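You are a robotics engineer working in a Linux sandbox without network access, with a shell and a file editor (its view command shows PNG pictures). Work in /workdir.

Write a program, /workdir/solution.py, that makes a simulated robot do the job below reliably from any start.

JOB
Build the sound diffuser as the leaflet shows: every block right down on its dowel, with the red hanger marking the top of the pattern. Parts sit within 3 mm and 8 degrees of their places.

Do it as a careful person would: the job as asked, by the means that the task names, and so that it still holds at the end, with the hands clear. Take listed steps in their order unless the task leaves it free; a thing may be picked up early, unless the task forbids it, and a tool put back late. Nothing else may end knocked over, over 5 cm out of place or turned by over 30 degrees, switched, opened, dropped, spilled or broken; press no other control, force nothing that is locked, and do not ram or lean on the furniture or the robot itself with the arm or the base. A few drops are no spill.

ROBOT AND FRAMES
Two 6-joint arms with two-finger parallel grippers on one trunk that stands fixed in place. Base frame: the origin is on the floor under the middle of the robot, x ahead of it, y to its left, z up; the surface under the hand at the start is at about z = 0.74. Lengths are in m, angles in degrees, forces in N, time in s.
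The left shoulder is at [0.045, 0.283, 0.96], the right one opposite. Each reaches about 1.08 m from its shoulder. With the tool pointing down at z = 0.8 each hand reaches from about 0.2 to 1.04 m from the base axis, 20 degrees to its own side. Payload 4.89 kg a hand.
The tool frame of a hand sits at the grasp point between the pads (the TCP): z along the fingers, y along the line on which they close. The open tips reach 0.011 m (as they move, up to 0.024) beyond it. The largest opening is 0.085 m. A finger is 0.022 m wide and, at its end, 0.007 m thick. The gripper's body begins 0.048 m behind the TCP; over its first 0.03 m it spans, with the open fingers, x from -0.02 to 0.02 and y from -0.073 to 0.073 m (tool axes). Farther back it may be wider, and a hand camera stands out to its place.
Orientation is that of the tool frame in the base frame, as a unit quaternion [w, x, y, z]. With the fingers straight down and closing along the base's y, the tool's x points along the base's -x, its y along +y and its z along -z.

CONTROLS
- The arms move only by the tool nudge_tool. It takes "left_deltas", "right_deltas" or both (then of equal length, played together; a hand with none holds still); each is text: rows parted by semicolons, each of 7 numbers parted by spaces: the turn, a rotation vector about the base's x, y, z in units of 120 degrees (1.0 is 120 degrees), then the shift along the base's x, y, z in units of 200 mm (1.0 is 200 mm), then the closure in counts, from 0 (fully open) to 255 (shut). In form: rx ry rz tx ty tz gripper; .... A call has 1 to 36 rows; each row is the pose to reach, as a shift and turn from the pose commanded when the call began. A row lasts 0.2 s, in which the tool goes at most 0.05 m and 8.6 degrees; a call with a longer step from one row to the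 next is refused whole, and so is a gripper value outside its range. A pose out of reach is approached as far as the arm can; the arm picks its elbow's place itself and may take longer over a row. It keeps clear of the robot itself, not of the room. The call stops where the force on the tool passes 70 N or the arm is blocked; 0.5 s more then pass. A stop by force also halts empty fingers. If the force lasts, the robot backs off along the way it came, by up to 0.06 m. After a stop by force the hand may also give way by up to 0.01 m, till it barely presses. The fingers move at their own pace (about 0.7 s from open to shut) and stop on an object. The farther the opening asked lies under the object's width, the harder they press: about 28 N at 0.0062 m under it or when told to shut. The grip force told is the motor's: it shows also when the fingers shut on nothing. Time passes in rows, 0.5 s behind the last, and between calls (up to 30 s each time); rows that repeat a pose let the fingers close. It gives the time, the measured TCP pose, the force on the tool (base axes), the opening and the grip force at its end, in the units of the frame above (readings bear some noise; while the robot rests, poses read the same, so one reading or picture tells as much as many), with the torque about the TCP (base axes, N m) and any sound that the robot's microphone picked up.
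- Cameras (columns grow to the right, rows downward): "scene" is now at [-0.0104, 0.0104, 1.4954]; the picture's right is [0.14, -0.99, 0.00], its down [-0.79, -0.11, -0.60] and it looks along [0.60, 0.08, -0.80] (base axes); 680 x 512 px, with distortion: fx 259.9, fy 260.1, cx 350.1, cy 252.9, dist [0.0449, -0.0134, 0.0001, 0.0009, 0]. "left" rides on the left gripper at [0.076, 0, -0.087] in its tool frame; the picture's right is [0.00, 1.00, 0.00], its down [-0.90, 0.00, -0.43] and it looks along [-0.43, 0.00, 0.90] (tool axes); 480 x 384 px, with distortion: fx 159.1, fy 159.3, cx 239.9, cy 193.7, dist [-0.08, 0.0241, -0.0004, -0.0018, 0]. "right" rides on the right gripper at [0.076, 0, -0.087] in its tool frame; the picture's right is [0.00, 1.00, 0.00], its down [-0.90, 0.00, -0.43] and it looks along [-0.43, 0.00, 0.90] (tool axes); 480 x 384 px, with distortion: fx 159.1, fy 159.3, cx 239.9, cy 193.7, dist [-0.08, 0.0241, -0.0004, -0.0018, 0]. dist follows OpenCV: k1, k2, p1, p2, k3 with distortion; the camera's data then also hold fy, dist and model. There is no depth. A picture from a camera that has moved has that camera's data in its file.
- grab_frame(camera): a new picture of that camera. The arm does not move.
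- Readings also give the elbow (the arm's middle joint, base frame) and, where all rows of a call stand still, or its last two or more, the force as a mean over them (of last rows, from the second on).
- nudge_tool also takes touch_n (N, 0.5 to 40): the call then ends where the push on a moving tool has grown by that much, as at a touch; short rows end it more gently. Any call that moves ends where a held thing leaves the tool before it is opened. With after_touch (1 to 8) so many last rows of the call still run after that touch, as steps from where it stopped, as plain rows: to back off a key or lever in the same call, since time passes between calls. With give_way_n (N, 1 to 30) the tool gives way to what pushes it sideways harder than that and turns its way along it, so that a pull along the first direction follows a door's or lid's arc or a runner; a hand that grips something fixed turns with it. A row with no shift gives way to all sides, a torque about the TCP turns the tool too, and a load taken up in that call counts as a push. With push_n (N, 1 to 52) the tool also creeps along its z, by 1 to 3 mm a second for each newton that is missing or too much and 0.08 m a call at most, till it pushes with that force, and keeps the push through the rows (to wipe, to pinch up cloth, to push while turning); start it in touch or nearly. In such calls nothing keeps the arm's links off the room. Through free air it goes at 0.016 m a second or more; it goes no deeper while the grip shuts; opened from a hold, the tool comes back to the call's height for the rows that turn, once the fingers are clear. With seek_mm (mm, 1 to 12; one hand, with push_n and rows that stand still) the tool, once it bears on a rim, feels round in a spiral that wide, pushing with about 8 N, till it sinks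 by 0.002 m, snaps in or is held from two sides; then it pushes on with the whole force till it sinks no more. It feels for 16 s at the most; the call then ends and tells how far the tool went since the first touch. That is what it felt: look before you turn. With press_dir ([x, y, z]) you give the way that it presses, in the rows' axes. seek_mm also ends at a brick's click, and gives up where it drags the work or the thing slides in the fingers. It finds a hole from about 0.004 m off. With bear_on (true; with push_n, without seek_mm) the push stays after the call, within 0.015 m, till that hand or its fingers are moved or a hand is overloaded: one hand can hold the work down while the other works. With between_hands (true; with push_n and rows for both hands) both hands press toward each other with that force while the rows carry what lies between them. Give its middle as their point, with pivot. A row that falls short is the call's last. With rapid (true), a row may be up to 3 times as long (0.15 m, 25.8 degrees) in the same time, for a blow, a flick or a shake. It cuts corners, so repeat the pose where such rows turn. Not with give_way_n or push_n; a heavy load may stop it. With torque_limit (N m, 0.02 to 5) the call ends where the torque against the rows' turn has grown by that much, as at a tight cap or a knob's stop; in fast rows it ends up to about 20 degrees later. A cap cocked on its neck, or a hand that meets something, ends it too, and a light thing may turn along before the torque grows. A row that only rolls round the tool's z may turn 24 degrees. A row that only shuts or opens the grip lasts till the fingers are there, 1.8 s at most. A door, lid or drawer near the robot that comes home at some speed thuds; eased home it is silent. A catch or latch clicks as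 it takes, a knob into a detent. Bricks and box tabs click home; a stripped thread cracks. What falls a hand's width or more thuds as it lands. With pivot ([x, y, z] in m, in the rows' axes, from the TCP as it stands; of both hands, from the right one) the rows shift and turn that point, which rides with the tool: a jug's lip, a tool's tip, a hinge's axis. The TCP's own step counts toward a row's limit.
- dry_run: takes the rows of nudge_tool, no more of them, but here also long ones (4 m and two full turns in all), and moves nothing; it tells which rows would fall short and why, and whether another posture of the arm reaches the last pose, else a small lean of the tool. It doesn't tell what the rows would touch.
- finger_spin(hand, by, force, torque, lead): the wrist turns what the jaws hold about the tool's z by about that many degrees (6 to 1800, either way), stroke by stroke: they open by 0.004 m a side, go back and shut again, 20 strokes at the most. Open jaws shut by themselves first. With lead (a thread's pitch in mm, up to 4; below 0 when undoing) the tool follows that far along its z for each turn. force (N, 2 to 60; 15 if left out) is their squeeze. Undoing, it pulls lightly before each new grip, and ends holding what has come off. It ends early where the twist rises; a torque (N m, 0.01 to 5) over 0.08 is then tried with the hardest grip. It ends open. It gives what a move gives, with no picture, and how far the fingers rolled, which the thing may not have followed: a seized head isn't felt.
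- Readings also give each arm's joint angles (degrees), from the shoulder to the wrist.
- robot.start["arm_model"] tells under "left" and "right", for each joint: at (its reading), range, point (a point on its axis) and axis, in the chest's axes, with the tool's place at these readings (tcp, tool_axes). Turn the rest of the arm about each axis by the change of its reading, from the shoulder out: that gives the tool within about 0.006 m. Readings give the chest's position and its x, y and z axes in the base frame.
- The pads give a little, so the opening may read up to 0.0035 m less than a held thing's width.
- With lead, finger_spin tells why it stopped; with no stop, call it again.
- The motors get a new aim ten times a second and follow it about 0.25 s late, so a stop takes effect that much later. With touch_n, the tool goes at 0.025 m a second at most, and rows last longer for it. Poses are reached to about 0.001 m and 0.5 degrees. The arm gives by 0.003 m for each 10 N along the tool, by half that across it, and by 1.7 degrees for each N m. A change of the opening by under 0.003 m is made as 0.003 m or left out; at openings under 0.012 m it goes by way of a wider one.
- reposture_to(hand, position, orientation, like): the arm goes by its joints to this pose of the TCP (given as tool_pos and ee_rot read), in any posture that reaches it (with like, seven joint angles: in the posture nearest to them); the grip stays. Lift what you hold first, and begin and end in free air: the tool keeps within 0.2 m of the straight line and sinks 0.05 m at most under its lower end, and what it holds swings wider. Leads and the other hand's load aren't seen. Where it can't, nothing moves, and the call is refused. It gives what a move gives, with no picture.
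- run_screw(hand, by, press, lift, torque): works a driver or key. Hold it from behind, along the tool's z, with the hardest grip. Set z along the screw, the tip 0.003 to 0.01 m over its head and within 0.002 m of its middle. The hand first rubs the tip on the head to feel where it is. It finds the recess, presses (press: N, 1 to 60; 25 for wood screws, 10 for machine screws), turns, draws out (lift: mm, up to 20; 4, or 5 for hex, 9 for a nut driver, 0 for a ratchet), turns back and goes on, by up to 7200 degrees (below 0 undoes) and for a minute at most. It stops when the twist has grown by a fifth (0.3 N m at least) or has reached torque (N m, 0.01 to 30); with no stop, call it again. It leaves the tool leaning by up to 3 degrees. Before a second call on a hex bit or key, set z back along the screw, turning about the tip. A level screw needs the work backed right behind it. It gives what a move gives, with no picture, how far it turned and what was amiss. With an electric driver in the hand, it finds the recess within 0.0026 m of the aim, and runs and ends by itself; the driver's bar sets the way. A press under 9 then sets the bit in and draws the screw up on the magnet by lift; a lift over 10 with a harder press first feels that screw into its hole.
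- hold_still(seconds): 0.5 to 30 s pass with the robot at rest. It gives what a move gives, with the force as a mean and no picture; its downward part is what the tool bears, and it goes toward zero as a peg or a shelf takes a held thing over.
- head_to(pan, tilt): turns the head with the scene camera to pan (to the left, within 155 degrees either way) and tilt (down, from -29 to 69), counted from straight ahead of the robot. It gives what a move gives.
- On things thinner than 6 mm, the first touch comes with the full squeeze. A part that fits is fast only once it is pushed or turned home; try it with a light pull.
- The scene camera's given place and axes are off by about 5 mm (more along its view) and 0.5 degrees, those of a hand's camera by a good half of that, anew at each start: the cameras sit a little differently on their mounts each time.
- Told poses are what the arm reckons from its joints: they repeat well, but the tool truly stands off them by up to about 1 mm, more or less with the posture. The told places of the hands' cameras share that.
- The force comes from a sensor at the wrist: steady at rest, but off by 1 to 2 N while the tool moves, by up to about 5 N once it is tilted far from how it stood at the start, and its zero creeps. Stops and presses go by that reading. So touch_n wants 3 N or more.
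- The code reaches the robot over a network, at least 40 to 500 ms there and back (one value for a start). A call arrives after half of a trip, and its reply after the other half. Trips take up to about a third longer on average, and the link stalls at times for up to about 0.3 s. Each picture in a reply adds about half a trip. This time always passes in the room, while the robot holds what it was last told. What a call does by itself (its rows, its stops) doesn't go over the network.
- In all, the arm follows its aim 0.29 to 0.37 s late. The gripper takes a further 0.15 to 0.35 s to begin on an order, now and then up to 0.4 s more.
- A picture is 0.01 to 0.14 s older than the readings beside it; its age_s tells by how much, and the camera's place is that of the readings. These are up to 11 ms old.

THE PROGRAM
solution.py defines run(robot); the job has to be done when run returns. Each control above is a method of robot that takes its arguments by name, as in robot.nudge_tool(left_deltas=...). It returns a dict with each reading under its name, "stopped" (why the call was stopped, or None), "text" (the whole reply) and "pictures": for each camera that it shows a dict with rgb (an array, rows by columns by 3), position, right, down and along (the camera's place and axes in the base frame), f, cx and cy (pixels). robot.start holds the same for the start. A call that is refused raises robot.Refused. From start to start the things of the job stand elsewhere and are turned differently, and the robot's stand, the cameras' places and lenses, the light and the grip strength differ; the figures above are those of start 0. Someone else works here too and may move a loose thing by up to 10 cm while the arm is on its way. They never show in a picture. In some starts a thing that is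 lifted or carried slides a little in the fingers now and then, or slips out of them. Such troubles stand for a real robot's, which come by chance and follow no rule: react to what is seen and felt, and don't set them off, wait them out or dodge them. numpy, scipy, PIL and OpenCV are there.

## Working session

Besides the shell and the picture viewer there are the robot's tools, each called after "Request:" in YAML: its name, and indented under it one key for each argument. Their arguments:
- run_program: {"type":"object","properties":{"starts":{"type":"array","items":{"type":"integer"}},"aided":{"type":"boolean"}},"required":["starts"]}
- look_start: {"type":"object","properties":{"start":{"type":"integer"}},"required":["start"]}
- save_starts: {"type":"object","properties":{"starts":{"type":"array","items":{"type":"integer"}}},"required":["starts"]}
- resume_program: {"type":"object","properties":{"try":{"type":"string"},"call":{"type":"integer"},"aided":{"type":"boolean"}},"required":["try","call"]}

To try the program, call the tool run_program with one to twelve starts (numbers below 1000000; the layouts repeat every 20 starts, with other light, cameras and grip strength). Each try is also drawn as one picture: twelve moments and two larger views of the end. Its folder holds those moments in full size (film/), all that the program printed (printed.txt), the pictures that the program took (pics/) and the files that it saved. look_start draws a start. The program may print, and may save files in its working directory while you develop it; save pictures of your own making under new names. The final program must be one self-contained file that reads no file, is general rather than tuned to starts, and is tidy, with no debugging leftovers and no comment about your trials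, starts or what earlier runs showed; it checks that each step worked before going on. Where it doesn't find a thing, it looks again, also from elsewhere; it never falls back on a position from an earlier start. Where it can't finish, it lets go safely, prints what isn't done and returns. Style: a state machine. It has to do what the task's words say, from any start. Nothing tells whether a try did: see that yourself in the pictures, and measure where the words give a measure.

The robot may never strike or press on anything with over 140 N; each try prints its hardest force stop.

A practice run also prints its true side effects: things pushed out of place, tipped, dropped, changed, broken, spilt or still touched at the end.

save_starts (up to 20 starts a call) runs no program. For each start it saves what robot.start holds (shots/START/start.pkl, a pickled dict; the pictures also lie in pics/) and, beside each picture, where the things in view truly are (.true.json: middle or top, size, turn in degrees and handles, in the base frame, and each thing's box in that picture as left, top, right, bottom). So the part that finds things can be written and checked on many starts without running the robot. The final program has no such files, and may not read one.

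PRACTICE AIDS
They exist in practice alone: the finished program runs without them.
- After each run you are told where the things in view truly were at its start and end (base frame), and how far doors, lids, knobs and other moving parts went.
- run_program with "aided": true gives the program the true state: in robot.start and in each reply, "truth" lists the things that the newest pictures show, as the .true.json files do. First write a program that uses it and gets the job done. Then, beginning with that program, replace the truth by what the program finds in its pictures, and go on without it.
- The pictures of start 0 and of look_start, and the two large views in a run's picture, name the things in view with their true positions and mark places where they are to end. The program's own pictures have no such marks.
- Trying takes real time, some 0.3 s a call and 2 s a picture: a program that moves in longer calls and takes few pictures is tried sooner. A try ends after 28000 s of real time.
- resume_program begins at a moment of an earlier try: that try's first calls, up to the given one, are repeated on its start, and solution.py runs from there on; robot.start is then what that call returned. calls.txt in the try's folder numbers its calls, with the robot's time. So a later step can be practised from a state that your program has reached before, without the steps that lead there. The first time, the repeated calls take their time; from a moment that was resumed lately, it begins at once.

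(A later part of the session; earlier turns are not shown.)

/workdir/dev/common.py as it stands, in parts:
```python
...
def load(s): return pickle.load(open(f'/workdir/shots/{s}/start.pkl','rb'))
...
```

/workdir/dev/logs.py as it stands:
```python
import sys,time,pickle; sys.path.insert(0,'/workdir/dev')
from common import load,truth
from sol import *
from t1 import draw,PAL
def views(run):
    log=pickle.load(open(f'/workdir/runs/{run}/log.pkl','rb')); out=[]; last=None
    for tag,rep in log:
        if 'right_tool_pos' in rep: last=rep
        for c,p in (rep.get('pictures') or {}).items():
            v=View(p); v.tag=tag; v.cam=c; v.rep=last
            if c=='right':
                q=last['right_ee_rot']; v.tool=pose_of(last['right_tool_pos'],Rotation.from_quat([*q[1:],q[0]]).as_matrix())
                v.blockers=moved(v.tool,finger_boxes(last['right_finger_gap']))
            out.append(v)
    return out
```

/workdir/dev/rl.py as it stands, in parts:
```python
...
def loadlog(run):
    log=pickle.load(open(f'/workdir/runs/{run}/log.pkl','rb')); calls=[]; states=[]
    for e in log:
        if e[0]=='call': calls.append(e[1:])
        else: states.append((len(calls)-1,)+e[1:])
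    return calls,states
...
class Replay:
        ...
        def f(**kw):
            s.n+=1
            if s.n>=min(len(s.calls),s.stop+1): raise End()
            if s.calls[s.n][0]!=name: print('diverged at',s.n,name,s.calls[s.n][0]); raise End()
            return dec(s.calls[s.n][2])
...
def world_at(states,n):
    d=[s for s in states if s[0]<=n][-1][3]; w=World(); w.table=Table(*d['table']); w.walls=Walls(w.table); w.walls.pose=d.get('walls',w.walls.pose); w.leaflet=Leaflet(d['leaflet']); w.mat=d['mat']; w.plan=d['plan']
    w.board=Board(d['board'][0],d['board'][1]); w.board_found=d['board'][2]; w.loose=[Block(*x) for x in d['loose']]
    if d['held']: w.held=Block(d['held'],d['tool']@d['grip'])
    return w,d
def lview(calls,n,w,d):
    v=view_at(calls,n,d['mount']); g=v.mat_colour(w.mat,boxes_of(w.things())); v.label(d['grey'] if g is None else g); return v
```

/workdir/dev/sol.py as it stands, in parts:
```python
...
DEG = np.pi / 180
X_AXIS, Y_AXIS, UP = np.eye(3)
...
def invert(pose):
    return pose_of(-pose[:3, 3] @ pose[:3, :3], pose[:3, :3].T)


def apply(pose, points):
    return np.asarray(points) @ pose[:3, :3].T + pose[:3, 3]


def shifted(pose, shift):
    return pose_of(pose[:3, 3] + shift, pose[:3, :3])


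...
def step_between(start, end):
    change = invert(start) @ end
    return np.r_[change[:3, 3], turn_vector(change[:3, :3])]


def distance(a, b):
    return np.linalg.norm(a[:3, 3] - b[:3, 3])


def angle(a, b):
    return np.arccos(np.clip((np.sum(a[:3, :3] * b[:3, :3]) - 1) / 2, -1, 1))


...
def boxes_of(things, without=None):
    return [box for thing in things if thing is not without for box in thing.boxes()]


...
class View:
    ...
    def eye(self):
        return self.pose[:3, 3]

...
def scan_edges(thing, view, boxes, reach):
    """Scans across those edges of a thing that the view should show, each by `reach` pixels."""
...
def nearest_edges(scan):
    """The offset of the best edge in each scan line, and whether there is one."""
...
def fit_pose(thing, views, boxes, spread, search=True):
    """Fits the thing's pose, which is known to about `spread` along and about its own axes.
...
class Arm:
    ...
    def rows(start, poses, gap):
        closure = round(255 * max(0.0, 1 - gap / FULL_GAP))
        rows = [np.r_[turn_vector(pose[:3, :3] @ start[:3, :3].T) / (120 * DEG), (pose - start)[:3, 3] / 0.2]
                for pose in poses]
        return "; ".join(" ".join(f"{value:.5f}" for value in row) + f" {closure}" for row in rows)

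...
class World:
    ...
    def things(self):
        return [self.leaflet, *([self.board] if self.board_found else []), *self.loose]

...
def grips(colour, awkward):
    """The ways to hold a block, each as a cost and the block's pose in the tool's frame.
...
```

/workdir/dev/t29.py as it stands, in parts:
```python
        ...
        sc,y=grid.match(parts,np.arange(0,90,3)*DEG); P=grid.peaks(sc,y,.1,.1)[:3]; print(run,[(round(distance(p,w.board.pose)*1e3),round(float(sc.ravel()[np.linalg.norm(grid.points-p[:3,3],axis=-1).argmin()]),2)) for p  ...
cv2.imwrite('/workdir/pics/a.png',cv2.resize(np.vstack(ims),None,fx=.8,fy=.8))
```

```bash
cd /workdir/dev; cat > t32.py <<'E'
# candidates of check_grip on all logged looks with a held block, against the truth
from rl import *
import glob
from multiprocessing import Pool
def cands(w,v,tool,grip):
    block,boxes=w.held,boxes_of(w.things()); expected,across=tool@grip,np.abs(grip[1,:3])>0.99; out=[]
    options=[(0,0.0004,0.15*DEG,0),(0,0.006,8*DEG,0.12)]+[(s,0.001,0.3*DEG,0.06) for s in np.arange(-0.018,0.0121,0.002)]
    for slide,shift,turned,h in options:
        block.pose=shifted(expected,slide*UP)
        spread=np.r_[np.where(across,0.0003,shift),np.where(across|~across.any(),turned,0.15*DEG)]
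        s,c=fit_pose(block,[v],boxes,spread,search=turned>DEG); out.append((s,c,block.pose))
    return out
def one(run):
    calls,states=loadlog(run); rows=[]; ref=None
    for n,c in enumerate(calls):
        if c[0]!='grab_frame' or 'right' not in c[2]['pictures']: continue
        cur=[s for s in states if s[0]>=n][0]; prev=[s for s in states if s[0]<n]
        if not prev: continue
        if cur[1]=='GRASP' and cur[3]['held']:
            d=cur[3]; p=(d['tool']@d['grip'])[:3,3]; t=min(c[2]['truth'],key=lambda t:np.linalg.norm(t['centre']-p)); ref=(np.array(t['centre'])-p) if np.linalg.norm(t['centre']-p)<.01 else None; continue
        if not prev[-1][3]['held'] or cur[1] in('RELEASE','RECOVER'): continue
        w,d=world_at(states,n-1); v=lview(calls,n,w,d); p=(v.tool@d['grip'])[:3,3]
        t=min(c[2]['truth'],key=lambda t:np.linalg.norm(t['centre']-p))
        tr=(np.array(t['centre'])-ref,t['tilt']) if ref is not None and np.linalg.norm(t['centre']-p)<.02 else None
        rows.append((run,n,cur[1],d['held'],v.tool@d['grip'],tr,cands(w,v,v.tool,d['grip'])))
    return rows
if __name__=='__main__':
    runs=[f.split('/')[2] for f in sorted(glob.glob('../runs/01[0-3]_start*/log.pkl'))]
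    with Pool(8) as p: R=sum(p.map(one,runs),[])
    pickle.dump(R,open('/tmp/grips.pkl','wb')); print(len(runs),len(R))
E
nproc; time OMP_NUM_THREADS=1 OPENBLAS_NUM_THREADS=1 python t32.py; cat > t33.py <<'E'
from rl import *
R=pickle.load(open('/tmp/grips.pkl','rb'))
for run,n,st,col,exp,tr,C in R:
    m=[s-h-8*distance(p,exp) for (s,c,p),h in zip(C,[0,.12]+[.06]*99)]; k=int(np.argmax(m))
    e=lambda p:(np.round((p[:3,3]-tr[0])*1e3).astype(int).tolist(),round(np.degrees(np.arccos(min(1,abs(p[2,2])))))) if tr else None
    bad=tr and np.linalg.norm(C[k][2][:3,3]-tr[0])>.003
    if k or bad: print(run[:3],run[9:],n,st[:3],col[:2],'k',k,'s0 %.2f s1 %.2f sl %.2f'%(C[0][0],C[1][0],max(c[0] for c in C[2:])),'d %.1f a %.1f'%(distance(C[k][2],exp)*1e3,angle(C[k][2],exp)/DEG),'err0',e(exp),'errk',e(C[k][2]),tr and tr[1],'BAD' if bad else '')
E
python t33.py
```

```text
2
19 735
011 15 28 CAR wh k 13 s0 0.46 s1 0.56 sl 0.60 d 3.0 a 0.1 err0 ([0, 0, 1], 0) errk ([-1, 0, 4], 0) 0 BAD
011 15 60 CAR wh k 12 s0 0.75 s1 0.80 sl 0.82 d 1.5 a 0.1 err0 ([1, 0, 1], 0) errk ([0, 0, 2], 0) 0 
011 15 110 INS wh k 12 s0 0.55 s1 0.62 sl 0.67 d 2.1 a 0.1 err0 ([1, 0, -3], 0) errk ([0, 0, -1], 0) 0 
011 15 134 SET wh k 1 s0 0.44 s1 0.75 sl 0.51 d 7.3 a 1.5 err0 ([-1, 1, 1], 90) errk ([-4, 3, 7], 88) 90 BAD
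011 15 145 SET wh k 11 s0 0.82 s1 0.75 sl 0.89 d 0.7 a 0.1 err0 ([0, 0, 1], 90) errk ([0, 1, 0], 90) 90 
011 15 156 SET wh k 1 s0 0.49 s1 0.76 sl 0.63 d 8.0 a 1.2 err0 ([0, 1, 1], 90) errk ([-4, 3, 7], 89) 90 BAD
011 15 167 SET wh k 10 s0 0.60 s1 0.75 sl 0.78 d 1.3 a 0.2 err0 ([0, -1, 0], 90) errk ([1, -1, -1], 90) 90 
011 15 178 SET wh k 10 s0 0.47 s1 0.77 sl 0.80 d 1.5 a 0.2 err0 ([-1, 0, 0], 90) errk ([1, 0, -1], 90) 90 
011 15 200 SET wh k 10 s0 0.47 s1 0.79 sl 0.83 d 1.7 a 0.1 err0 ([0, 0, 0], 90) errk ([1, 0, -1], 90) 90 
011 15 222 SET wh k 11 s0 0.76 s1 0.74 sl 0.84 d 0.7 a 0.2 err0 ([0, 0, 0], 90) errk ([0, 1, -1], 90) 90 
011 15 233 SET wh k 11 s0 0.73 s1 0.75 sl 0.80 d 0.4 a 0.2 err0 ([0, 0, 0], 90) errk ([0, 0, 0], 90) 90 
011 15 244 SET wh k 10 s0 0.51 s1 0.77 sl 0.75 d 2.0 a 0.1 err0 ([-1, 0, -1], 90) errk ([1, 0, -2], 90) 90 
011 15 255 SET wh k 1 s0 0.44 s1 0.75 sl 0.61 d 7.1 a 1.6 err0 ([0, 0, 1], 90) errk ([-3, 2, 7], 88) 90 BAD
011 15 266 SET wh k 1 s0 0.56 s1 0.79 sl 0.67 d 7.2 a 1.3 err0 ([0, 0, 1], 90) errk ([-3, 2, 7], 89) 90 BAD
011 15 299 SET wh k 12 s0 0.63 s1 0.77 sl 0.81 d 1.4 a 0.1 err0 ([0, 1, 0], 90) errk ([0, 2, 1], 90) 90 
011 15 310 SET wh k 1 s0 0.46 s1 0.75 sl 0.58 d 7.0 a 1.7 err0 ([0, 0, 0], 90) errk ([-3, 2, 6], 89) 90 BAD
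011 15 343 SET wh k 10 s0 0.47 s1 0.79 sl 0.69 d 1.1 a 0.1 err0 ([0, 0, 1], 90) errk ([0, 0, 0], 90) 90 
011 15 354 SET wh k 1 s0 0.51 s1 0.75 sl 0.57 d 6.8 a 1.3 err0 ([0, 0, 0], 90) errk ([-3, 2, 6], 89) 90 BAD
011 15 376 SET wh k 1 s0 0.40 s1 0.74 sl 0.52 d 7.5 a 1.0 err0 ([0, 0, 1], 90) errk ([-3, 2, 7], 89) 90 BAD
011 15 387 SET wh k 10 s0 0.84 s1 0.84 sl 0.93 d 1.6 a 0.1 err0 ([0, 0, -1], 90) errk ([1, 0, -2], 90) 90 
011 15 398 SET wh k 1 s0 0.51 s1 0.75 sl 0.63 d 7.3 a 1.5 err0 ([0, 0, 0], 90) errk ([-3, 2, 7], 89) 90 BAD
011 15 409 SET wh k 10 s0 0.60 s1 0.67 sl 0.82 d 1.5 a 0.1 err0 ([0, 0, -1], 90) errk ([1, -1, -2], 90) 90 
011 15 453 SET wh k 10 s0 0.44 s1 0.75 sl 0.64 d 1.6 a 0.2 err0 ([0, 0, 0], 90) errk ([1, 0, -1], 90) 90 
011 16 145 SET wh k 11 s0 0.53 s1 1.00 sl 0.94 d 1.2 a 0.0 err0 ([0, 0, 0], 90) errk ([1, -1, 0], 90) 90 
011 16 156 SET wh k 1 s0 0.69 s1 1.00 sl 0.94 d 1.8 a 7.2 err0 ([-2, 1, -2], 0) errk ([-1, 2, -1], 7) 180 
011 16 411 SET wh k 12 s0 0.80 s1 0.94 sl 0.93 d 1.3 a 0.2 err0 ([0, 0, 0], 90) errk ([0, 0, 1], 90) 90 
011 17 106 INS wh k 11 s0 0.78 s1 0.82 sl 0.88 d 1.2 a 0.0 err0 ([0, -1, 0], 0) errk ([0, -1, 1], 0) 0 
011 17 191 CAR or k 11 s0 0.67 s1 0.94 sl 0.90 d 1.8 a 0.2 err0 ([0, 0, 0], 0) errk ([1, -1, 1], 0) 2 
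011 18 47 SET wh k 1 s0 0.56 s1 1.00 sl 0.56 d 2.5 a 0.7 err0 ([-1, 0, 2], 0) errk ([2, 0, 1], 0) 180 
011 18 77 CAR wh k 9 s0 0.39 s1 0.92 sl 0.98 d 4.6 a 0.0 err0 ([0, -1, 4], 0) errk ([0, 0, 0], 0) 1 
011 18 98 CAR wh k 11 s0 0.76 s1 0.82 sl 0.84 d 1.0 a 0.1 err0 ([0, 1, 0], 0) errk ([1, 1, 1], 0) 0 
011 18 126 INS wh k 1 s0 0.52 s1 0.90 sl 0.63 d 2.2 a 7.9 err0 ([0, 0, -2], 0) errk ([0, 0, 0], 8) 9 
011 18 128 INS wh k 1 s0 0.60 s1 0.92 sl 0.62 d 1.7 a 8.0 err0 ([1, 0, -1], 0) errk ([1, 0, 1], 8) 9 
011 18 131 CAR wh k 1 s0 0.71 s1 0.86 sl 0.73 d 0.8 a 2.1 err0 ([0, -2, 0], 0) errk ([0, -1, 0], 2) 1 
011 18 183 CAR wh k 11 s0 0.75 s1 0.80 sl 0.82 d 0.7 a 0.1 err0 ([0, 0, 1], 0) errk ([0, 0, 1], 0) 0 
011 18 211 INS wh k 1 s0 0.60 s1 0.86 sl 0.64 d 1.4 a 7.2 err0 ([0, 1, -2], 0) errk ([1, 0, 0], 7) 8 
011 18 213 INS wh k 1 s0 0.56 s1 0.90 sl 0.67 d 2.0 a 9.8 err0 ([1, 1, 0], 0) errk ([0, 0, 1], 10) 8 
011 18 216 CAR wh k 1 s0 0.82 s1 0.96 sl 0.86 d 0.8 a 2.5 err0 ([0, 1, 0], 0) errk ([0, 0, 1], 2) 1 
011 18 218 CAR wh k 1 s0 0.76 s1 0.92 sl 0.82 d 1.2 a 1.9 err0 ([-1, 0, 1], 0) errk ([0, 0, 0], 2) 1 
011 18 295 INS wh k 1 s0 0.55 s1 0.88 sl 0.67 d 2.7 a 6.0 err0 ([-1, 1, -1], 0) errk ([-1, 1, 1], 6) 8 
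011 18 297 CAR wh k 1 s0 0.67 s1 0.98 sl 0.83 d 0.9 a 2.3 err0 ([0, 0, 2], 0) errk ([-1, 0, 2], 2) 1 
011 18 300 INS wh k 1 s0 0.42 s1 0.91 sl 0.57 d 3.1 a 9.8 err0 ([-1, 0, -2], 0) errk ([-1, -1, 1], 10) 10 
011 19 160 CAR or k 9 s0 0.35 s1 0.92 sl 0.93 d 4.0 a 0.1 err0 ([-1, 0, 4], 0) errk ([0, 0, 0], 0) 0 
011 19 173 CAR or k 11 s0 0.83 s1 0.91 sl 1.00 d 1.4 a 0.0 err0 ([-1, 0, -1], 0) errk ([0, 0, 0], 0) 0 
011 19 219 SET or k 10 s0 0.92 s1 0.98 sl 0.98 d 0.5 a 0.2 err0 ([0, 0, 0], 90) errk ([0, -1, 0], 90) 90 
011 19 329 SET or k 10 s0 0.91 s1 0.95 sl 0.98 d 0.6 a 0.2 err0 ([0, 0, 0], 90) errk ([0, 0, 0], 90) 90 
011 19 527 SET or k 3 s0 0.27 s1 0.50 sl 1.00 d 18.1 a 0.1 err0 ([-1, 0, 19], 90) errk ([0, -1, 1], 90) 91 
011 8 136 CAR wh k 12 s0 0.72 s1 0.74 sl 0.83 d 1.1 a 0.1 err0 ([-1, 1, 1], 0) errk ([-2, 0, 1], 0) 1 
011 8 151 SET wh k 11 s0 0.48 s1 0.84 sl 0.92 d 1.4 a 0.1 err0 ([0, 2, 1], 90) errk ([-1, 2, 0], 90) 90 
011 8 163 SET wh k 12 s0 0.84 s1 0.86 sl 0.93 d 0.7 a 0.1 err0 ([0, 0, 1], 90) errk ([-1, 0, 2], 90) 90 
011 8 218 SET wh k 12 s0 0.77 s1 0.88 sl 0.86 d 0.8 a 0.1 err0 ([0, 0, 0], 90) errk ([0, 0, 0], 90) 90 
011 8 306 SET wh k 12 s0 0.84 s1 0.91 sl 0.95 d 0.7 a 0.1 err0 ([0, 0, 0], 90) errk ([0, 0, 1], 90) 90 
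011 8 328 SET wh k 12 s0 0.76 s1 0.79 sl 0.84 d 0.7 a 0.1 err0 ([0, 0, 1], 90) errk ([-1, 0, 1], 90) 90 
011 8 493 SET wh k 11 s0 0.73 s1 0.82 sl 0.80 d 0.4 a 0.0 err0 ([0, 0, 0], 90) errk ([0, 0, 0], 90) 90 
012 23 52 CAR wh k 10 s0 0.89 s1 0.98 sl 0.96 d 0.7 a 0.2 err0 ([-1, 0, 0], 1) errk ([0, 1, -1], 1) 1 
012 23 65 CAR wh k 7 s0 0.28 s1 0.84 sl 0.84 d 6.3 a 0.0 err0 ([0, 0, 5], 0) errk ([0, 1, -1], 0) 1 
012 23 68 INS wh k 12 s0 0.81 s1 0.96 sl 0.91 d 1.7 a 0.1 err0 ([0, 1, -1], 0) errk ([-1, 1, 0], 0) 0 
012 23 104 CAR or k 10 s0 0.50 s1 0.97 sl 0.95 d 2.8 a 0.0 err0 ([1, 0, 3], 0) errk ([0, 0, 0], 0) 0 
012 23 137 CAR bl k 9 s0 0.61 s1 0.95 sl 0.95 d 5.1 a 0.2 err0 ([-1, 1, 6], 0) errk ([-1, 1, 1], 0) 0 
012 24 141 CAR bl k 9 s0 0.62 s1 0.97 sl 0.98 d 4.3 a 0.1 err0 ([0, 0, 4], 0) errk ([1, -1, 0], 0) 0 
012 24 154 CAR bl k 12 s0 0.83 s1 0.83 sl 0.91 d 1.2 a 0.1 err0 ([0, 0, 1], 0) errk ([0, 0, 2], 0) 1 
012 24 251 INS br k 11 s0 0.58 s1 0.72 sl 0.75 d 1.1 a 0.1 err0 None errk None None 
012 26 86 INS or k 10 s0 0.52 s1 0.52 sl 0.61 d 2.0 a 0.1 err0 ([1, 0, 0], 0) errk ([2, 0, -1], 0) 0 
012 26 239 INS br k 12 s0 0.29 s1 0.62 sl 0.60 d 1.6 a 0.2 err0 None errk None None 
012 27 42 INS wh k 11 s0 0.62 s1 0.75 sl 0.69 d 1.0 a 0.1 err0 ([0, 0, -1], 0) errk ([0, 1, 0], 0) 0 
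012 27 44 CAR wh k 1 s0 0.62 s1 0.91 sl 0.67 d 7.1 a 1.5 err0 ([-2, -2, 7], 0) errk ([-1, 1, 0], 2) 3 
012 27 47 INS wh k 10 s0 0.75 s1 0.73 sl 0.85 d 0.9 a 0.0 err0 ([0, 0, 1], 1) errk ([0, 1, 0], 1) 0 
012 27 80 INS wh k 11 s0 0.74 s1 0.92 sl 0.91 d 1.0 a 0.1 err0 ([0, 0, 0], 0) errk ([0, 0, 0], 0) 0 
012 27 93 INS or k 12 s0 0.60 s1 0.97 sl 0.97 d 2.6 a 0.1 err0 ([0, 0, -2], 0) errk ([0, 0, 0], 0) 0 
012 27 106 INS or k 1 s0 0.62 s1 0.89 sl 0.75 d 1.7 a 0.1 err0 ([-1, 0, -1], 0) errk ([-1, 0, 1], 0) 0 
012 27 132 INS or k 12 s0 0.57 s1 0.88 sl 0.90 d 3.0 a 0.1 err0 ([0, 1, -3], 0) errk ([-1, 1, 0], 0) 0 
012 27 142 CAR bl k 10 s0 0.80 s1 0.79 sl 1.00 d 0.9 a 0.1 err0 ([0, 0, 0], 0) errk ([0, 1, 0], 0) 0 
012 27 158 INS bl k 13 s0 0.40 s1 0.98 sl 0.98 d 3.3 a 0.1 err0 ([0, 0, -3], 0) errk ([0, 0, 1], 0) 0 
012 27 171 INS bl k 11 s0 0.77 s1 0.80 sl 0.92 d 1.5 a 0.2 err0 ([1, -1, -2], 0) errk ([0, -1, -1], 0) 0 
012 27 184 INS bl k 12 s0 0.81 s1 0.93 sl 0.93 d 2.1 a 0.1 err0 ([1, 0, -1], 0) errk ([0, 0, 1], 0) 0 
012 27 236 INS br k 9 s0 0.55 s1 0.61 sl 0.68 d 3.6 a 0.0 err0 None errk None None 
012 27 238 CAR br k 1 s0 0.55 s1 0.84 sl 0.68 d 5.1 a 0.5 err0 None errk None None 
012 28 86 INS or k 10 s0 0.75 s1 0.79 sl 0.87 d 1.4 a 0.0 err0 ([0, 0, 0], 0) errk ([0, 1, -1], 0) 0 
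012 28 99 INS or k 10 s0 0.83 s1 0.86 sl 0.89 d 0.8 a 0.1 err0 ([1, 0, 0], 0) errk ([0, 0, -1], 0) 0 
012 28 177 INS bl k 11 s0 0.68 s1 0.74 sl 0.74 d 0.8 a 0.0 err0 ([0, 2, 0], 0) errk ([0, 2, 0], 0) 0 
012 29 221 CAR br k 1 s0 0.77 s1 0.90 sl 0.81 d 1.1 a 1.4 err0 None errk None None 
012 29 231 INS br k 12 s0 0.72 s1 0.85 sl 0.79 d 1.5 a 0.2 err0 None errk None None 
013 30 27 INS wh k 11 s0 0.69 s1 0.77 sl 0.78 d 0.6 a 0.1 err0 ([-1, 1, 0], 0) errk ([-1, 1, 0], 0) 0 
013 30 96 CAR wh k 6 s0 0.19 s1 0.60 sl 0.61 d 9.8 a 0.0 err0 ([0, 0, 6], 0) errk ([2, -1, -4], 0) 1 BAD
013 30 99 INS wh k 0 s0 0.61 s1 0.71 sl 0.63 d 0.4 a 0.0 err0 ([1, -2, -3], 0) errk ([1, -1, -3], 0) 1 BAD
013 30 101 INS wh k 14 s0 0.24 s1 0.62 sl 0.55 d 5.6 a 0.1 err0 ([1, -1, -5], 1) errk ([0, 1, 1], 1) 0 
013 30 151 CAR or k 1 s0 0.25 s1 0.80 sl 0.62 d 15.5 a 3.6 err0 ([0, 0, 15], 0) errk ([0, 1, 0], 4) 3 
013 30 159 INS or k 1 s0 0.38 s1 0.73 sl 0.56 d 7.7 a 5.9 err0 ([0, 1, -1], 1) errk ([-2, 2, 6], 7) 5 BAD
013 30 161 CAR or k 1 s0 0.66 s1 0.92 sl 0.78 d 6.3 a 1.1 err0 ([-2, 2, 7], 1) errk ([0, 1, 1], 1) 2 
013 30 165 INS or k 1 s0 0.42 s1 0.92 sl 0.59 d 1.7 a 3.0 err0 ([-1, 2, 0], 1) errk ([0, 1, 1], 3) 3 
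013 30 308 SET or k 10 s0 0.72 s1 0.96 sl 0.96 d 2.2 a 0.0 err0 ([1, -1, 3], 0) errk ([1, -1, 0], 0) 0 
013 30 319 CAR or k 11 s0 0.88 s1 0.97 sl 0.97 d 1.4 a 0.0 err0 ([0, 0, 2], 0) errk ([0, 0, 1], 0) 1 
013 30 332 CAR bl k 10 s0 0.74 s1 1.00 sl 1.00 d 3.2 a 0.2 err0 ([0, 0, 3], 0) errk ([-1, 0, 0], 1) 1 
013 30 490 INS br k 1 s0 0.36 s1 0.76 sl 0.59 d 6.0 a 2.1 err0 ([-1, 0, 0], 0) errk ([-5, 3, 4], 2) 0 BAD
013 30 492 CAR br k 0 s0 0.60 s1 0.64 sl 0.66 d 0.1 a 0.1 err0 ([-4, 3, 3], 0) errk ([-4, 3, 3], 0) 2 BAD
013 30 494 INS br k 0 s0 0.63 s1 0.70 sl 0.66 d 0.3 a 0.0 err0 ([-4, 4, 3], 0) errk ([-4, 4, 3], 0) 2 BAD
013 30 496 INS br k 1 s0 0.62 s1 0.79 sl 0.67 d 3.2 a 0.1 err0 ([-3, 3, 3], 1) errk ([0, 2, 1], 1) 0 
013 32 27 CAR wh k 12 s0 0.82 s1 0.86 sl 0.90 d 1.0 a 0.1 err0 ([1, -1, 0], 1) errk ([0, -1, 1], 1) 1 
013 32 78 INS wh k 12 s0 0.50 s1 0.64 sl 0.59 d 1.6 a 0.1 err0 ([0, 0, 0], 0) errk ([1, -1, 1], 0) 0 
013 32 113 SET wh k 9 s0 0.61 s1 0.74 sl 0.82 d 3.6 a 0.1 err0 ([1, -2, 1], 0) errk ([1, -2, -2], 0) 1 BAD
013 32 376 SET br k 10 s0 0.81 s1 0.92 sl 0.92 d 1.5 a 0.1 err0 ([1, -1, 0], 0) errk ([-1, -2, -1], 0) 0 
013 33 258 SET bl k 11 s0 0.82 s1 0.98 sl 0.98 d 1.2 a 0.1 err0 ([-2, -1, 1], 0) errk ([-1, -1, 0], 0) 0 
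013 34 27 INS wh k 10 s0 0.84 s1 0.89 sl 0.91 d 1.0 a 0.1 err0 ([0, 0, 0], 0) errk ([1, 0, -1], 0) 0 
013 34 53 INS wh k 11 s0 0.69 s1 0.73 sl 0.76 d 1.1 a 0.1 err0 ([0, -1, 0], 0) errk ([0, 0, 1], 0) 1 
013 34 55 INS wh k 12 s0 0.68 s1 0.78 sl 0.78 d 1.8 a 0.0 err0 ([-1, 0, -1], 0) errk ([-2, 1, 1], 0) 0 
013 34 98 SET wh k 11 s0 0.39 s1 0.67 sl 0.93 d 1.5 a 0.0 err0 ([-1, 0, 0], 0) errk ([0, 1, 1], 0) 0 
013 34 203 SET or k 11 s0 0.55 s1 1.00 sl 1.00 d 1.6 a 0.1 err0 ([-1, 1, 0], 0) errk ([1, 1, 1], 0) 0 
013 35 26 CAR wh k 11 s0 0.73 s1 0.77 sl 0.83 d 1.1 a 0.1 err0 ([0, 0, 0], 0) errk ([0, 1, 1], 0) 0 
013 35 54 CAR wh k 13 s0 0.51 s1 0.46 sl 0.60 d 2.7 a 0.1 err0 ([0, 1, 0], 0) errk ([-1, 0, 3], 1) 0 
013 35 59 INS wh k 0 s0 0.69 s1 0.57 sl 0.67 d 0.4 a 0.0 err0 ([-1, 0, 3], 0) errk ([-1, 0, 3], 0) 0 BAD
013 35 82 CAR or k 9 s0 0.48 s1 0.65 sl 0.65 d 3.5 a 0.2 err0 ([0, 0, 0], 0) errk ([0, 2, -3], 0) 1 BAD
013 35 85 INS or k 1 s0 0.53 s1 0.90 sl 0.79 d 4.7 a 0.7 err0 ([1, 1, -3], 1) errk ([-1, 0, 1], 1) 0 
013 35 163 SET or k 10 s0 0.66 s1 1.00 sl 1.00 d 1.4 a 0.0 err0 ([1, -2, 1], 0) errk ([0, -2, -1], 0) 0 
013 35 174 CAR or k 1 s0 0.57 s1 0.82 sl 0.67 d 1.5 a 0.2 err0 ([1, 0, 1], 0) errk ([1, 2, 0], 0) 1 
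013 35 203 INS bl k 10 s0 0.59 s1 0.62 sl 0.68 d 1.6 a 0.1 err0 ([1, 0, -1], 0) errk ([1, 1, -2], 0) 0 
013 35 216 INS bl k 1 s0 0.44 s1 0.68 sl 0.50 d 5.6 a 2.2 err0 ([1, -1, -1], 0) errk ([-3, -4, 2], 2) 0 BAD
013 35 218 CAR bl k 0 s0 0.68 s1 0.76 sl 0.75 d 0.3 a 0.0 err0 ([-3, -4, 3], 0) errk ([-3, -4, 2], 0) 2 BAD
013 35 220 INS bl k 1 s0 0.72 s1 0.98 sl 0.77 d 5.3 a 2.3 err0 ([-3, -3, 2], 0) errk ([0, 0, 0], 2) 2 
013 48 42 INS wh k 10 s0 0.63 s1 0.67 sl 0.73 d 1.1 a 0.1 err0 ([1, -1, 0], 0) errk ([1, 0, -1], 0) 0 
013 48 55 INS wh k 11 s0 0.89 s1 0.96 sl 0.96 d 0.4 a 0.1 err0 ([-1, 1, 0], 0) errk ([-1, 1, 0], 0) 0 
013 48 98 SET wh k 12 s0 0.78 s1 0.97 sl 0.97 d 1.7 a 0.0 err0 ([0, 0, 0], 0) errk ([-1, 1, 1], 0) 0 
013 48 320 CAR bl k 11 s0 0.84 s1 0.92 sl 0.91 d 0.9 a 0.3 err0 ([0, -1, 0], 0) errk ([0, 0, 1], 0) 1 
013 48 419 SET br k 11 s0 0.82 s1 0.94 sl 0.93 d 1.0 a 0.0 err0 ([2, 1, 1], 0) errk ([2, 1, 0], 0) 0 
real	1m14.316s
user	2m17.356s
sys	0m7.172s
```

```bash
cd /workdir/dev; cat > t34.py <<'E'
from rl import *
R=[r for r in pickle.load(open('/tmp/grips.pkl','rb')) if r[5]]
S=np.array([[c[0] for c in r[6]] for r in R]); D=np.array([[distance(c[2],r[4]) for c in r[6]] for r in R])
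def err(p,tr):
    t=np.degrees(np.arccos(min(1,abs(p[2,2])))); tt=tr[1] if tr[1]<135 else 180-tr[1]
    return np.linalg.norm(p[:3,3]-tr[0])*1e3+0.4*max(abs(t-min(tt,180-tt))-1,0)
E=np.array([[err(c[2],r[5]) for c in r[6]] for r in R]); print(len(R),'oracle',(E.min(1)>3).sum(),'none',(E[:,0]>3).sum())
res=[]
for p,h1,h2,w in itertools.product((1,2,3,4,6),(.12,.16,.2,.25,.3),(.06,.1,.15,.2),(8,15,25,40)):
    M=S**p-np.r_[0,h1,[h2]*(S.shape[1]-2)]-w*D; e=E[np.arange(len(R)),M.argmax(1)]; res.append((np.maximum(e-1.5,0).sum().round(1),(e>3).sum(),e.max().round(1),p,h1,h2,w))
for r in sorted(res)[:15]: print(*r)
print(*[r for r in res if r[3:]==(1,.12,.06,8)][0])
E
python t34.py
```

```text
705 oracle 5 none 29
73.3 12 8.5 2 0.3 0.1 15
73.4 12 8.5 2 0.3 0.15 15
74.0 13 8.5 3 0.3 0.1 8
80.3 14 8.5 2 0.3 0.2 15
82.2 14 8.5 3 0.3 0.15 8
83.1 14 8.5 3 0.25 0.1 15
83.6 14 8.5 3 0.25 0.06 15
83.7 14 8.5 3 0.25 0.15 15
84.4 12 13.5 2 0.25 0.1 25
84.4 15 8.5 1 0.3 0.15 8
85.2 15 8.5 1 0.25 0.15 15
86.9 15 8.5 1 0.3 0.2 15
88.2 15 8.5 4 0.25 0.1 8
88.4 12 15.7 3 0.3 0.1 25
88.4 16 8.5 2 0.3 0.06 15
143.7 23 9.0 1 0.12 0.06 8
```

```bash
cd /workdir/dev; cat >> t34.py <<'E'
for par in ((2,.27,.1,15),(2,.3,.1,12)):
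    p,h1,h2,w=par; M=S**p-np.r_[0,h1,[h2]*(S.shape[1]-2)]-w*D; k=M.argmax(1); print(par,np.maximum(E[np.arange(len(R)),k]-1.5,0).sum())
    for i,r in enumerate(R):
        if E[i,k[i]]>3 or M[i].max()<.2: print(r[:4],k[i],'e %.1f e0 %.1f best %.1f'%(E[i,k[i]],E[i,0],E[i].min()),S[i,[0,1,k[i]]].round(2),M[i].max().round(2))
E
python t34.py | tail -n +18
```

```text
(2, 0.27, 0.1, 15) 83.15255881475832
('011_start15', 28, 'CARRY', 'white') 13 e 3.7 e0 1.1 best 1.0 [0.46 0.56 0.6 ] 0.21
('011_start15', 42, 'SET_DOWN', 'white') 0 e 8.5 e0 8.5 best 5.5 [0.32 0.39 0.32] 0.1
('011_start15', 134, 'SET_DOWN', 'white') 0 e 1.4 e0 1.4 best 0.8 [0.44 0.75 0.44] 0.19
('011_start15', 376, 'SET_DOWN', 'white') 1 e 8.3 e0 1.3 best 1.2 [0.4  0.74 0.74] 0.16
('011_start8', 84, 'SET_DOWN', 'white') 0 e 6.5 e0 6.5 best 6.5 [0.35 0.37 0.35] 0.12
('013_start30', 96, 'CARRY', 'white') 6 e 4.2 e0 6.1 best 0.8 [0.19 0.6  0.61] 0.12
('013_start30', 99, 'INSERT', 'white') 0 e 3.6 e0 3.6 best 0.5 [0.61 0.71 0.61] 0.36
('013_start30', 101, 'INSERT', 'white') 14 e 1.0 e0 4.7 best 0.3 [0.24 0.62 0.55] 0.12
('013_start30', 151, 'CARRY', 'orange') 1 e 1.0 e0 15.7 best 1.0 [0.25 0.8  0.8 ] 0.14
('013_start30', 159, 'INSERT', 'orange') 1 e 7.3 e0 2.5 best 2.1 [0.38 0.73 0.73] 0.15
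('013_start30', 492, 'CARRY', 'brown') 0 e 6.7 e0 6.7 best 4.8 [0.6  0.64 0.6 ] 0.36
('013_start30', 494, 'INSERT', 'brown') 0 e 6.6 e0 6.6 best 4.4 [0.63 0.7  0.63] 0.39
('013_start30', 496, 'INSERT', 'brown') 0 e 4.8 e0 4.8 best 2.0 [0.62 0.79 0.62] 0.38
('013_start32', 88, 'CARRY', 'white') 0 e 0.6 e0 0.6 best 0.6 [0.46 0.49 0.46] 0.2
('013_start32', 113, 'SET_DOWN', 'white') 9 e 3.0 e0 2.5 best 2.4 [0.61 0.74 0.82] 0.53
('013_start35', 59, 'INSERT', 'white') 0 e 3.5 e0 3.5 best 1.5 [0.69 0.57 0.69] 0.46
('013_start35', 216, 'INSERT', 'blue') 0 e 1.6 e0 1.6 best 1.5 [0.44 0.68 0.44] 0.19
('013_start35', 218, 'CARRY', 'blue') 0 e 5.8 e0 5.8 best 3.6 [0.68 0.76 0.68] 0.45
(2, 0.3, 0.1, 12) 76.00050883040953
('011_start15', 28, 'CARRY', 'white') 13 e 3.7 e0 1.1 best 1.0 [0.46 0.56 0.6 ] 0.22
('011_start15', 42, 'SET_DOWN', 'white') 0 e 8.5 e0 8.5 best 5.5 [0.32 0.39 0.32] 0.1
('011_start15', 134, 'SET_DOWN', 'white') 0 e 1.4 e0 1.4 best 0.8 [0.44 0.75 0.44] 0.19
('011_start15', 156, 'SET_DOWN', 'white') 9 e 3.5 e0 1.1 best 1.1 [0.49 0.76 0.63] 0.25
('011_start15', 376, 'SET_DOWN', 'white') 0 e 1.3 e0 1.3 best 1.2 [0.4  0.74 0.4 ] 0.16
('011_start8', 84, 'SET_DOWN', 'white') 0 e 6.5 e0 6.5 best 6.5 [0.35 0.37 0.35] 0.12
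('013_start30', 96, 'CARRY', 'white') 6 e 4.2 e0 6.1 best 0.8 [0.19 0.6  0.61] 0.15
('013_start30', 99, 'INSERT', 'white') 0 e 3.6 e0 3.6 best 0.5 [0.61 0.71 0.61] 0.37
('013_start30', 101, 'INSERT', 'white') 14 e 1.0 e0 4.7 best 0.3 [0.24 0.62 0.55] 0.14
('013_start30', 151, 'CARRY', 'orange') 1 e 1.0 e0 15.7 best 1.0 [0.25 0.8  0.8 ] 0.15
('013_start30', 159, 'INSERT', 'orange') 13 e 4.4 e0 2.5 best 2.1 [0.38 0.73 0.56] 0.16
('013_start30', 492, 'CARRY', 'brown') 0 e 6.7 e0 6.7 best 4.8 [0.6  0.64 0.6 ] 0.36
('013_start30', 494, 'INSERT', 'brown') 0 e 6.6 e0 6.6 best 4.4 [0.63 0.7  0.63] 0.39
('013_start30', 496, 'INSERT', 'brown') 0 e 4.8 e0 4.8 best 2.0 [0.62 0.79 0.62] 0.38
('013_start32', 88, 'CARRY', 'white') 0 e 0.6 e0 0.6 best 0.6 [0.46 0.49 0.46] 0.2
('013_start32', 113, 'SET_DOWN', 'white') 9 e 3.0 e0 2.5 best 2.4 [0.61 0.74 0.82] 0.54
('013_start35', 59, 'INSERT', 'white') 0 e 3.5 e0 3.5 best 1.5 [0.69 0.57 0.69] 0.46
('013_start35', 216, 'INSERT', 'blue') 0 e 1.6 e0 1.6 best 1.5 [0.44 0.68 0.44] 0.19
('013_start35', 218, 'CARRY', 'blue') 0 e 5.8 e0 5.8 best 3.6 [0.68 0.76 0.68] 0.46
```

```bash
cd /workdir/dev; cat > t35.py <<'E'
from rl import *
ims=[]
for run,n in [a.split(':') for a in sys.argv[1:]]:
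    n=int(n); calls,states=loadlog(run); w,d=world_at(states,n-1); v=lview(calls,n,w,d); w.held.pose=v.tool@d['grip']
    a=cv2.resize(np.clip(v.rgb[...,::-1]*1.2,0,255).astype(np.uint8),None,fx=4,fy=4,interpolation=cv2.INTER_CUBIC)
    s=scan_edges(w.held,v,boxes_of(w.things()),2); o,f=nearest_edges(s)
    for p,oo,ff in zip(s.pixel,o,f): cv2.circle(a,tuple(np.rint(p*4+1.5).astype(int).tolist()),1,(0,255,0) if ff and abs(oo)<.8 else (0,0,255) if ff else (255,0,255),-1)
    a=a[660:1100,740:1180].copy(); cv2.putText(a,run[4:]+':%d'%n,(5,25),0,.7,(0,255,255),2); ims.append(a)
while len(ims)%4: ims.append(ims[0]*0)
cv2.imwrite('/workdir/pics/a.png',np.vstack([np.hstack(ims[i:i+4]) for i in range(0,len(ims),4)]))
E
python t35.py 011_start15:28 011_start15:42 011_start8:84 013_start30:96 013_start32:88 013_start35:54 013_start35:216 013_start30:490
```

```text
(no output)
```

View /workdir/pics/a.png

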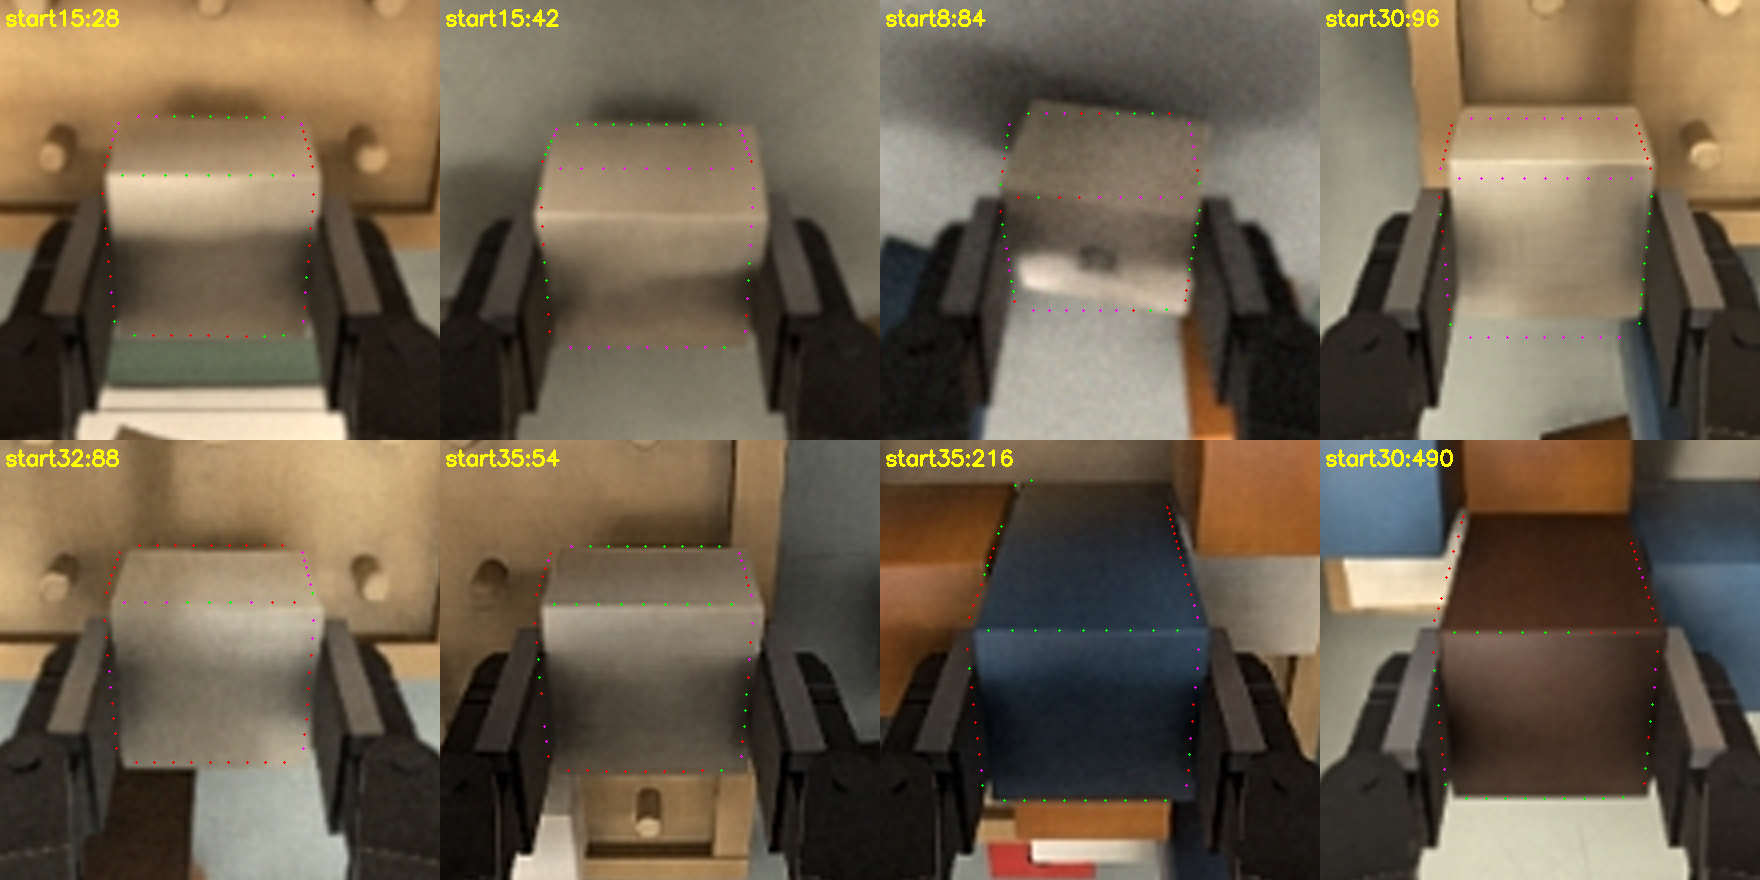

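```bash
cd /workdir/dev; cat > t36.py <<'E'
from rl import *
import glob
from multiprocessing import Pool
def one(run):
    calls,states=loadlog(run); out=[]; ys=[]
    for i,(n,s,nx,d) in enumerate(states):
        if s=='CARRY' and nx=='INSERT' and states[i-1][1]=='GRASP':
            y=[]
            for m,dd in ((states[i-1][0],states[i-1][3]),(n,d)):
                w,_=world_at([(m,0,0,dd)],m); v=lview(calls,m,w,dd); b=w.held; across=np.abs(dd['grip'][1,:3])>.99
                sup,c=fit_pose(b,[v],boxes_of(w.things()),np.r_[np.where(across,.0015,.0004),[.3*DEG]*3]); y.append((invert(v.tool)@b.pose)[1,3]*1e3)
            seek=any('seek_mm' in calls[k][1] for k in range(n,states[i+1][0])) or states[i+1][2]=='CARRY'
            out.append('%s%.1f/%.1f%s'%(d['held'][0],*y,'*' if seek else '')); ys.append(y[1])
    return run+' mount %s '%(step_between(np.eye(4),states[-1][3]['mount'])*[1e3,1e3,1e3,57,57,57]).round(1)+'mean %.1f sd %.1f  '%(np.mean(ys),np.std(ys))+' '.join(out[:12])
if __name__=='__main__':
    runs=[f.split('/')[2] for f in sorted(glob.glob('../runs/01[0-3]_start*/log.pkl'))]
    with Pool(2) as p: print('\n'.join(p.map(one,runs)))
E
OMP_NUM_THREADS=1 OPENBLAS_NUM_THREADS=1 python t36.py
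```

```text
011_start15 mount [ 1.7 -1.3 -2.2  0.3 -0.1 -0.1] mean 0.9 sd 0.2  w0.9/1.2 w1.2/0.8 w1.1/0.7 w1.2/0.9 w0.1/0.8
011_start16 mount [ 0.7 -1.8 -3.6  0.  -0.  -0. ] mean -0.2 sd 0.4  w-0.3/-0.4 w-0.5/-0.5 w-0.6/-0.6 w0.2/0.2 w0.5/0.4
011_start17 mount [-1.4  2.9  2.5 -0.1 -0.1 -0. ] mean 0.2 sd 0.4  w0.5/0.4 w0.5/0.8 w0.6/0.8* w-0.6/-0.7 w0.5/0.1 o0.6/0.2 o0.4/0.4 o0.8/0.4 o0.4/0.1 o-0.3/-0.4
011_start18 mount [-0.9  4.2 -4.6  0.1  0.1  0.1] mean -0.0 sd 0.6  w-0.2/-0.4 w-0.5/-0.6 w0.2/0.7 w1.1/1.1* w0.0/-0.6* w0.7/0.8* w0.0/-0.2* w0.5/-0.6* w-0.2/-0.4*
011_start19 mount [ 0.3  1.7  0.9  0.3 -0.  -0. ] mean -0.2 sd 0.6  w0.5/0.2 w-0.7/-0.6 w0.2/0.7 w0.0/-0.2 w-0.7/-0.3* o0.1/-0.5 o0.8/0.7 o-1.2/-0.9 o-0.7/-1.1
011_start8 mount [-1.  -2.9 -7.7  0.   0.2  0.1] mean 0.0 sd 0.6  w0.3/0.3 w-0.1/0.5 w-0.1/-0.7 w-0.9/-0.8 w0.6/0.8*
012_start23 mount [ 2.3 -1.1 -1.6 -0.  -0.  -0.1] mean 0.5 sd 0.3  w0.5/0.8 w0.3/0.3* w0.4/0.6 w0.8/0.2 o0.5/0.9 o0.9/1.0 o0.4/0.5 o0.7/0.8 b0.6/0.5 b0.8/0.5 b0.4/0.7 b-0.1/-0.3
012_start24 mount [ 0.7  2.7 -2.3  0.2  0.2  0.1] mean -0.8 sd 0.3  w-0.9/-0.7 w-0.8/-0.1 w-0.4/-0.6 w-0.3/-0.9 o-1.1/-1.0 o-0.5/-0.9 o-0.7/-0.4 o-0.9/-0.9 b-1.1/-1.1 b-0.9/-1.0 b-1.1/-1.0 b-0.6/-0.5
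012_start26 mount [-1.4 -1.4  2.   0.1  0.1  0. ] mean -0.7 sd 0.5  w-1.1/-1.0 w-0.4/0.1 w-0.5/-1.2 w0.2/-0.0 o-1.0/-1.0 o-0.2/-0.3 o-0.7/0.1 o-1.0/-0.4* b-0.9/-0.8 b-1.0/-0.9 b-1.1/-0.9 b0.5/0.1*
012_start27 mount [-1.  -3.2  0.3  0.2  0.1  0.1] mean 0.6 sd 0.3  w0.5/0.8 w0.6/0.5* w0.0/-0.1 w0.8/0.4 o-0.2/0.8 o0.4/0.6 o-0.0/-0.0 o0.6/0.7 b0.8/1.1 b0.9/0.4 b0.1/0.8 b0.8/0.9
012_start28 mount [2.3 0.8 1.  0.2 0.2 0. ] mean 0.4 sd 0.2  w0.5/0.4 w0.5/0.6 w0.6/0.2 w0.1/0.1 o0.1/0.6 o0.4/0.7 o0.4/0.3 o0.2/0.3 b0.5/0.7 b0.5/0.3 b0.3/0.3 b0.5/0.2
012_start29 mount [ 1.  -0.3  1.4  0.   0.4  0.2] mean -0.6 sd 0.2  w-0.9/-0.4 w-1.0/-0.6 w-0.4/-0.9 w-0.3/-0.9 o-0.8/-0.7 o-0.7/-0.6 o-0.8/-0.6 o-0.6/-0.6 b-0.8/-1.0 b-0.8/-0.5 b-0.5/-0.5 b-0.5/-0.8*
013_start30 mount [-2.2 -1.2 -1.5 -0.2  0.   0.1] mean 0.6 sd 0.2  w0.5/0.7 w0.8/0.8* w1.3/0.7 w-0.2/0.4 w0.7/0.6* o0.6/0.6 o1.1/0.7 w0.5/0.3 o0.8/0.6 o1.1/0.6 b0.9/0.7 b0.7/0.6
013_start31 mount [ 1.7  0.2 -2.1 -0.  -0.1 -0.2] mean 0.1 sd 0.2  w-0.1/-0.1 w-0.0/0.1 w0.0/0.1 w0.4/0.4
013_start32 mount [ 1.5  0.8 -2.9 -0.  -0.3 -0.2] mean 0.3 sd 0.5  w0.1/0.4 w0.2/0.5 w1.4/1.4 w1.1/1.3 w1.1/0.1 o1.1/0.5 o0.5/0.6 o1.0/0.6 o-0.1/-0.3 b0.1/0.7 b0.7/0.5 b0.8/0.6
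013_start33 mount [-1.2  0.8 -3.7  0.1 -0.  -0. ] mean -0.3 sd 0.4  w-0.5/-0.4 w-0.5/-0.2 w-0.2/-0.7 w-0.3/-0.0* o-0.4/-0.4 o-0.6/-0.4 o-0.7/-0.6 o0.5/0.5 o0.0/-0.7 b-0.6/-0.3 b-0.4/-0.5 b0.1/0.1
013_start34 mount [-2.8  1.9  1.6  0.2  0.   0.1] mean -0.4 sd 0.5  w-0.7/-0.9 w-0.1/-0.8 w-0.0/0.5* w0.7/0.4 w0.4/0.4 o-0.7/-0.7 o0.6/0.3 o-0.9/-0.9* o-0.2/-0.4 b-0.8/-0.9 b-0.3/-0.6 b-0.1/0.6
013_start35 mount [ 1.7 -0.2  1.6  0.  -0.  -0. ] mean 1.0 sd 0.4  w1.1/1.0 w0.9/1.0* w1.4/1.6* w1.4/0.9 o1.4/0.9 o1.1/0.8* o0.1/-0.3* o0.8/0.8 o1.3/1.3 b1.3/1.3 b1.0/1.2 b1.1/0.9*
013_start48 mount [-0.7  1.9 -2.1 -0.1 -0.1 -0. ] mean 0.4 sd 0.3  w0.4/0.7 w-0.0/0.5* w0.2/-0.1 w0.6/0.7* o0.6/0.7 o0.0/0.6 o0.4/0.6 o0.1/-0.1 o0.6/0.8 b0.4/0.8 b0.1/0.8 b0.8/0.5
```

```bash
cd /workdir/dev; cat > t37.py <<'E'
from rl import *
import glob
from multiprocessing import Pool
def one(run):
    calls,states=loadlog(run); out=[]
    for i,(n,s,nx,d) in enumerate(states):
        if s=='CARRY' and nx=='INSERT' and states[i-1][1]=='GRASP':
            w,_=world_at([(n,0,0,d)],n); v=lview(calls,n,w,d); b=w.held; p0=b.pose; across=np.abs(d['grip'][1,:3])>.99
            fit_pose(b,[v],boxes_of(w.things()),np.r_[np.where(across,.0015,.0004),[.3*DEG]*3]); y=(invert(v.tool)@b.pose)[1,3]*1e3
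            tr=calls[n][2]['truth']; tb=[t for t in tr if 'board' in t['name']]; t=min(tr,key=lambda t:np.linalg.norm(t['centre']-p0[:3,3]))
            if not tb or np.linalg.norm(t['centre']-p0[:3,3])>.006: continue
            cb=apply(w.board.pose,[0,.014,0])
            e=((np.array(t['centre'])-tb[0]['centre'])-(p0[:3,3]-cb))*(1,1,0)*1e3
            seek=any('seek_mm' in calls[k][1] for k in range(n,states[i+1][0])) or states[i+1][2]=='CARRY'
            out.append((y,e@v.tool[:3,1],e@v.tool[:3,0],seek))
    return out
if __name__=='__main__':
    runs=[f.split('/')[2] for f in sorted(glob.glob('../runs/01[0-3]_start*/log.pkl'))]
    with Pool(2) as p: A=np.array(sum(p.map(one,runs),[]))
    print(len(A),np.polyfit(A[:,0],A[:,1],1),np.corrcoef(A[:,0],A[:,1])[0,1],'rms y0',np.sqrt(np.mean(A[:,1]**2)),'rms measured',np.sqrt(np.mean((A[:,1]-A[:,0])**2)),'x',A[:,2].mean(),A[:,2].std(),'seek',A[:,3].mean())
    for lo,hi in ((0,.3),(.3,.6),(.6,.9),(.9,3)): m=(abs(A[:,0])>=lo)&(abs(A[:,0])<hi); print(lo,m.sum(),A[m,3].mean())
    for lo,hi in ((-3,-.7),(-.7,0),(0,.7),(.7,3)): m=(A[:,2]>=lo)&(A[:,2]<hi); print('x',lo,m.sum(),A[m,3].mean())
E
OMP_NUM_THREADS=1 OPENBLAS_NUM_THREADS=1 python t37.py
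```

```text
240 [1.03062534 0.06476423] 0.6001900366467385 rms y0 1.147320533272155 rms measured 0.9096987911766353 x -0.035046090998154936 1.6956312255181651 seek 0.12916666666666668
0 41 0.07317073170731707
0.3 83 0.14457831325301204
0.6 78 0.1282051282051282
0.9 38 0.15789473684210525
x -3 11 0.2727272727272727
x -0.7 82 0.0975609756097561
x 0 95 0.12631578947368421
x 0.7 48 0.08333333333333333
```

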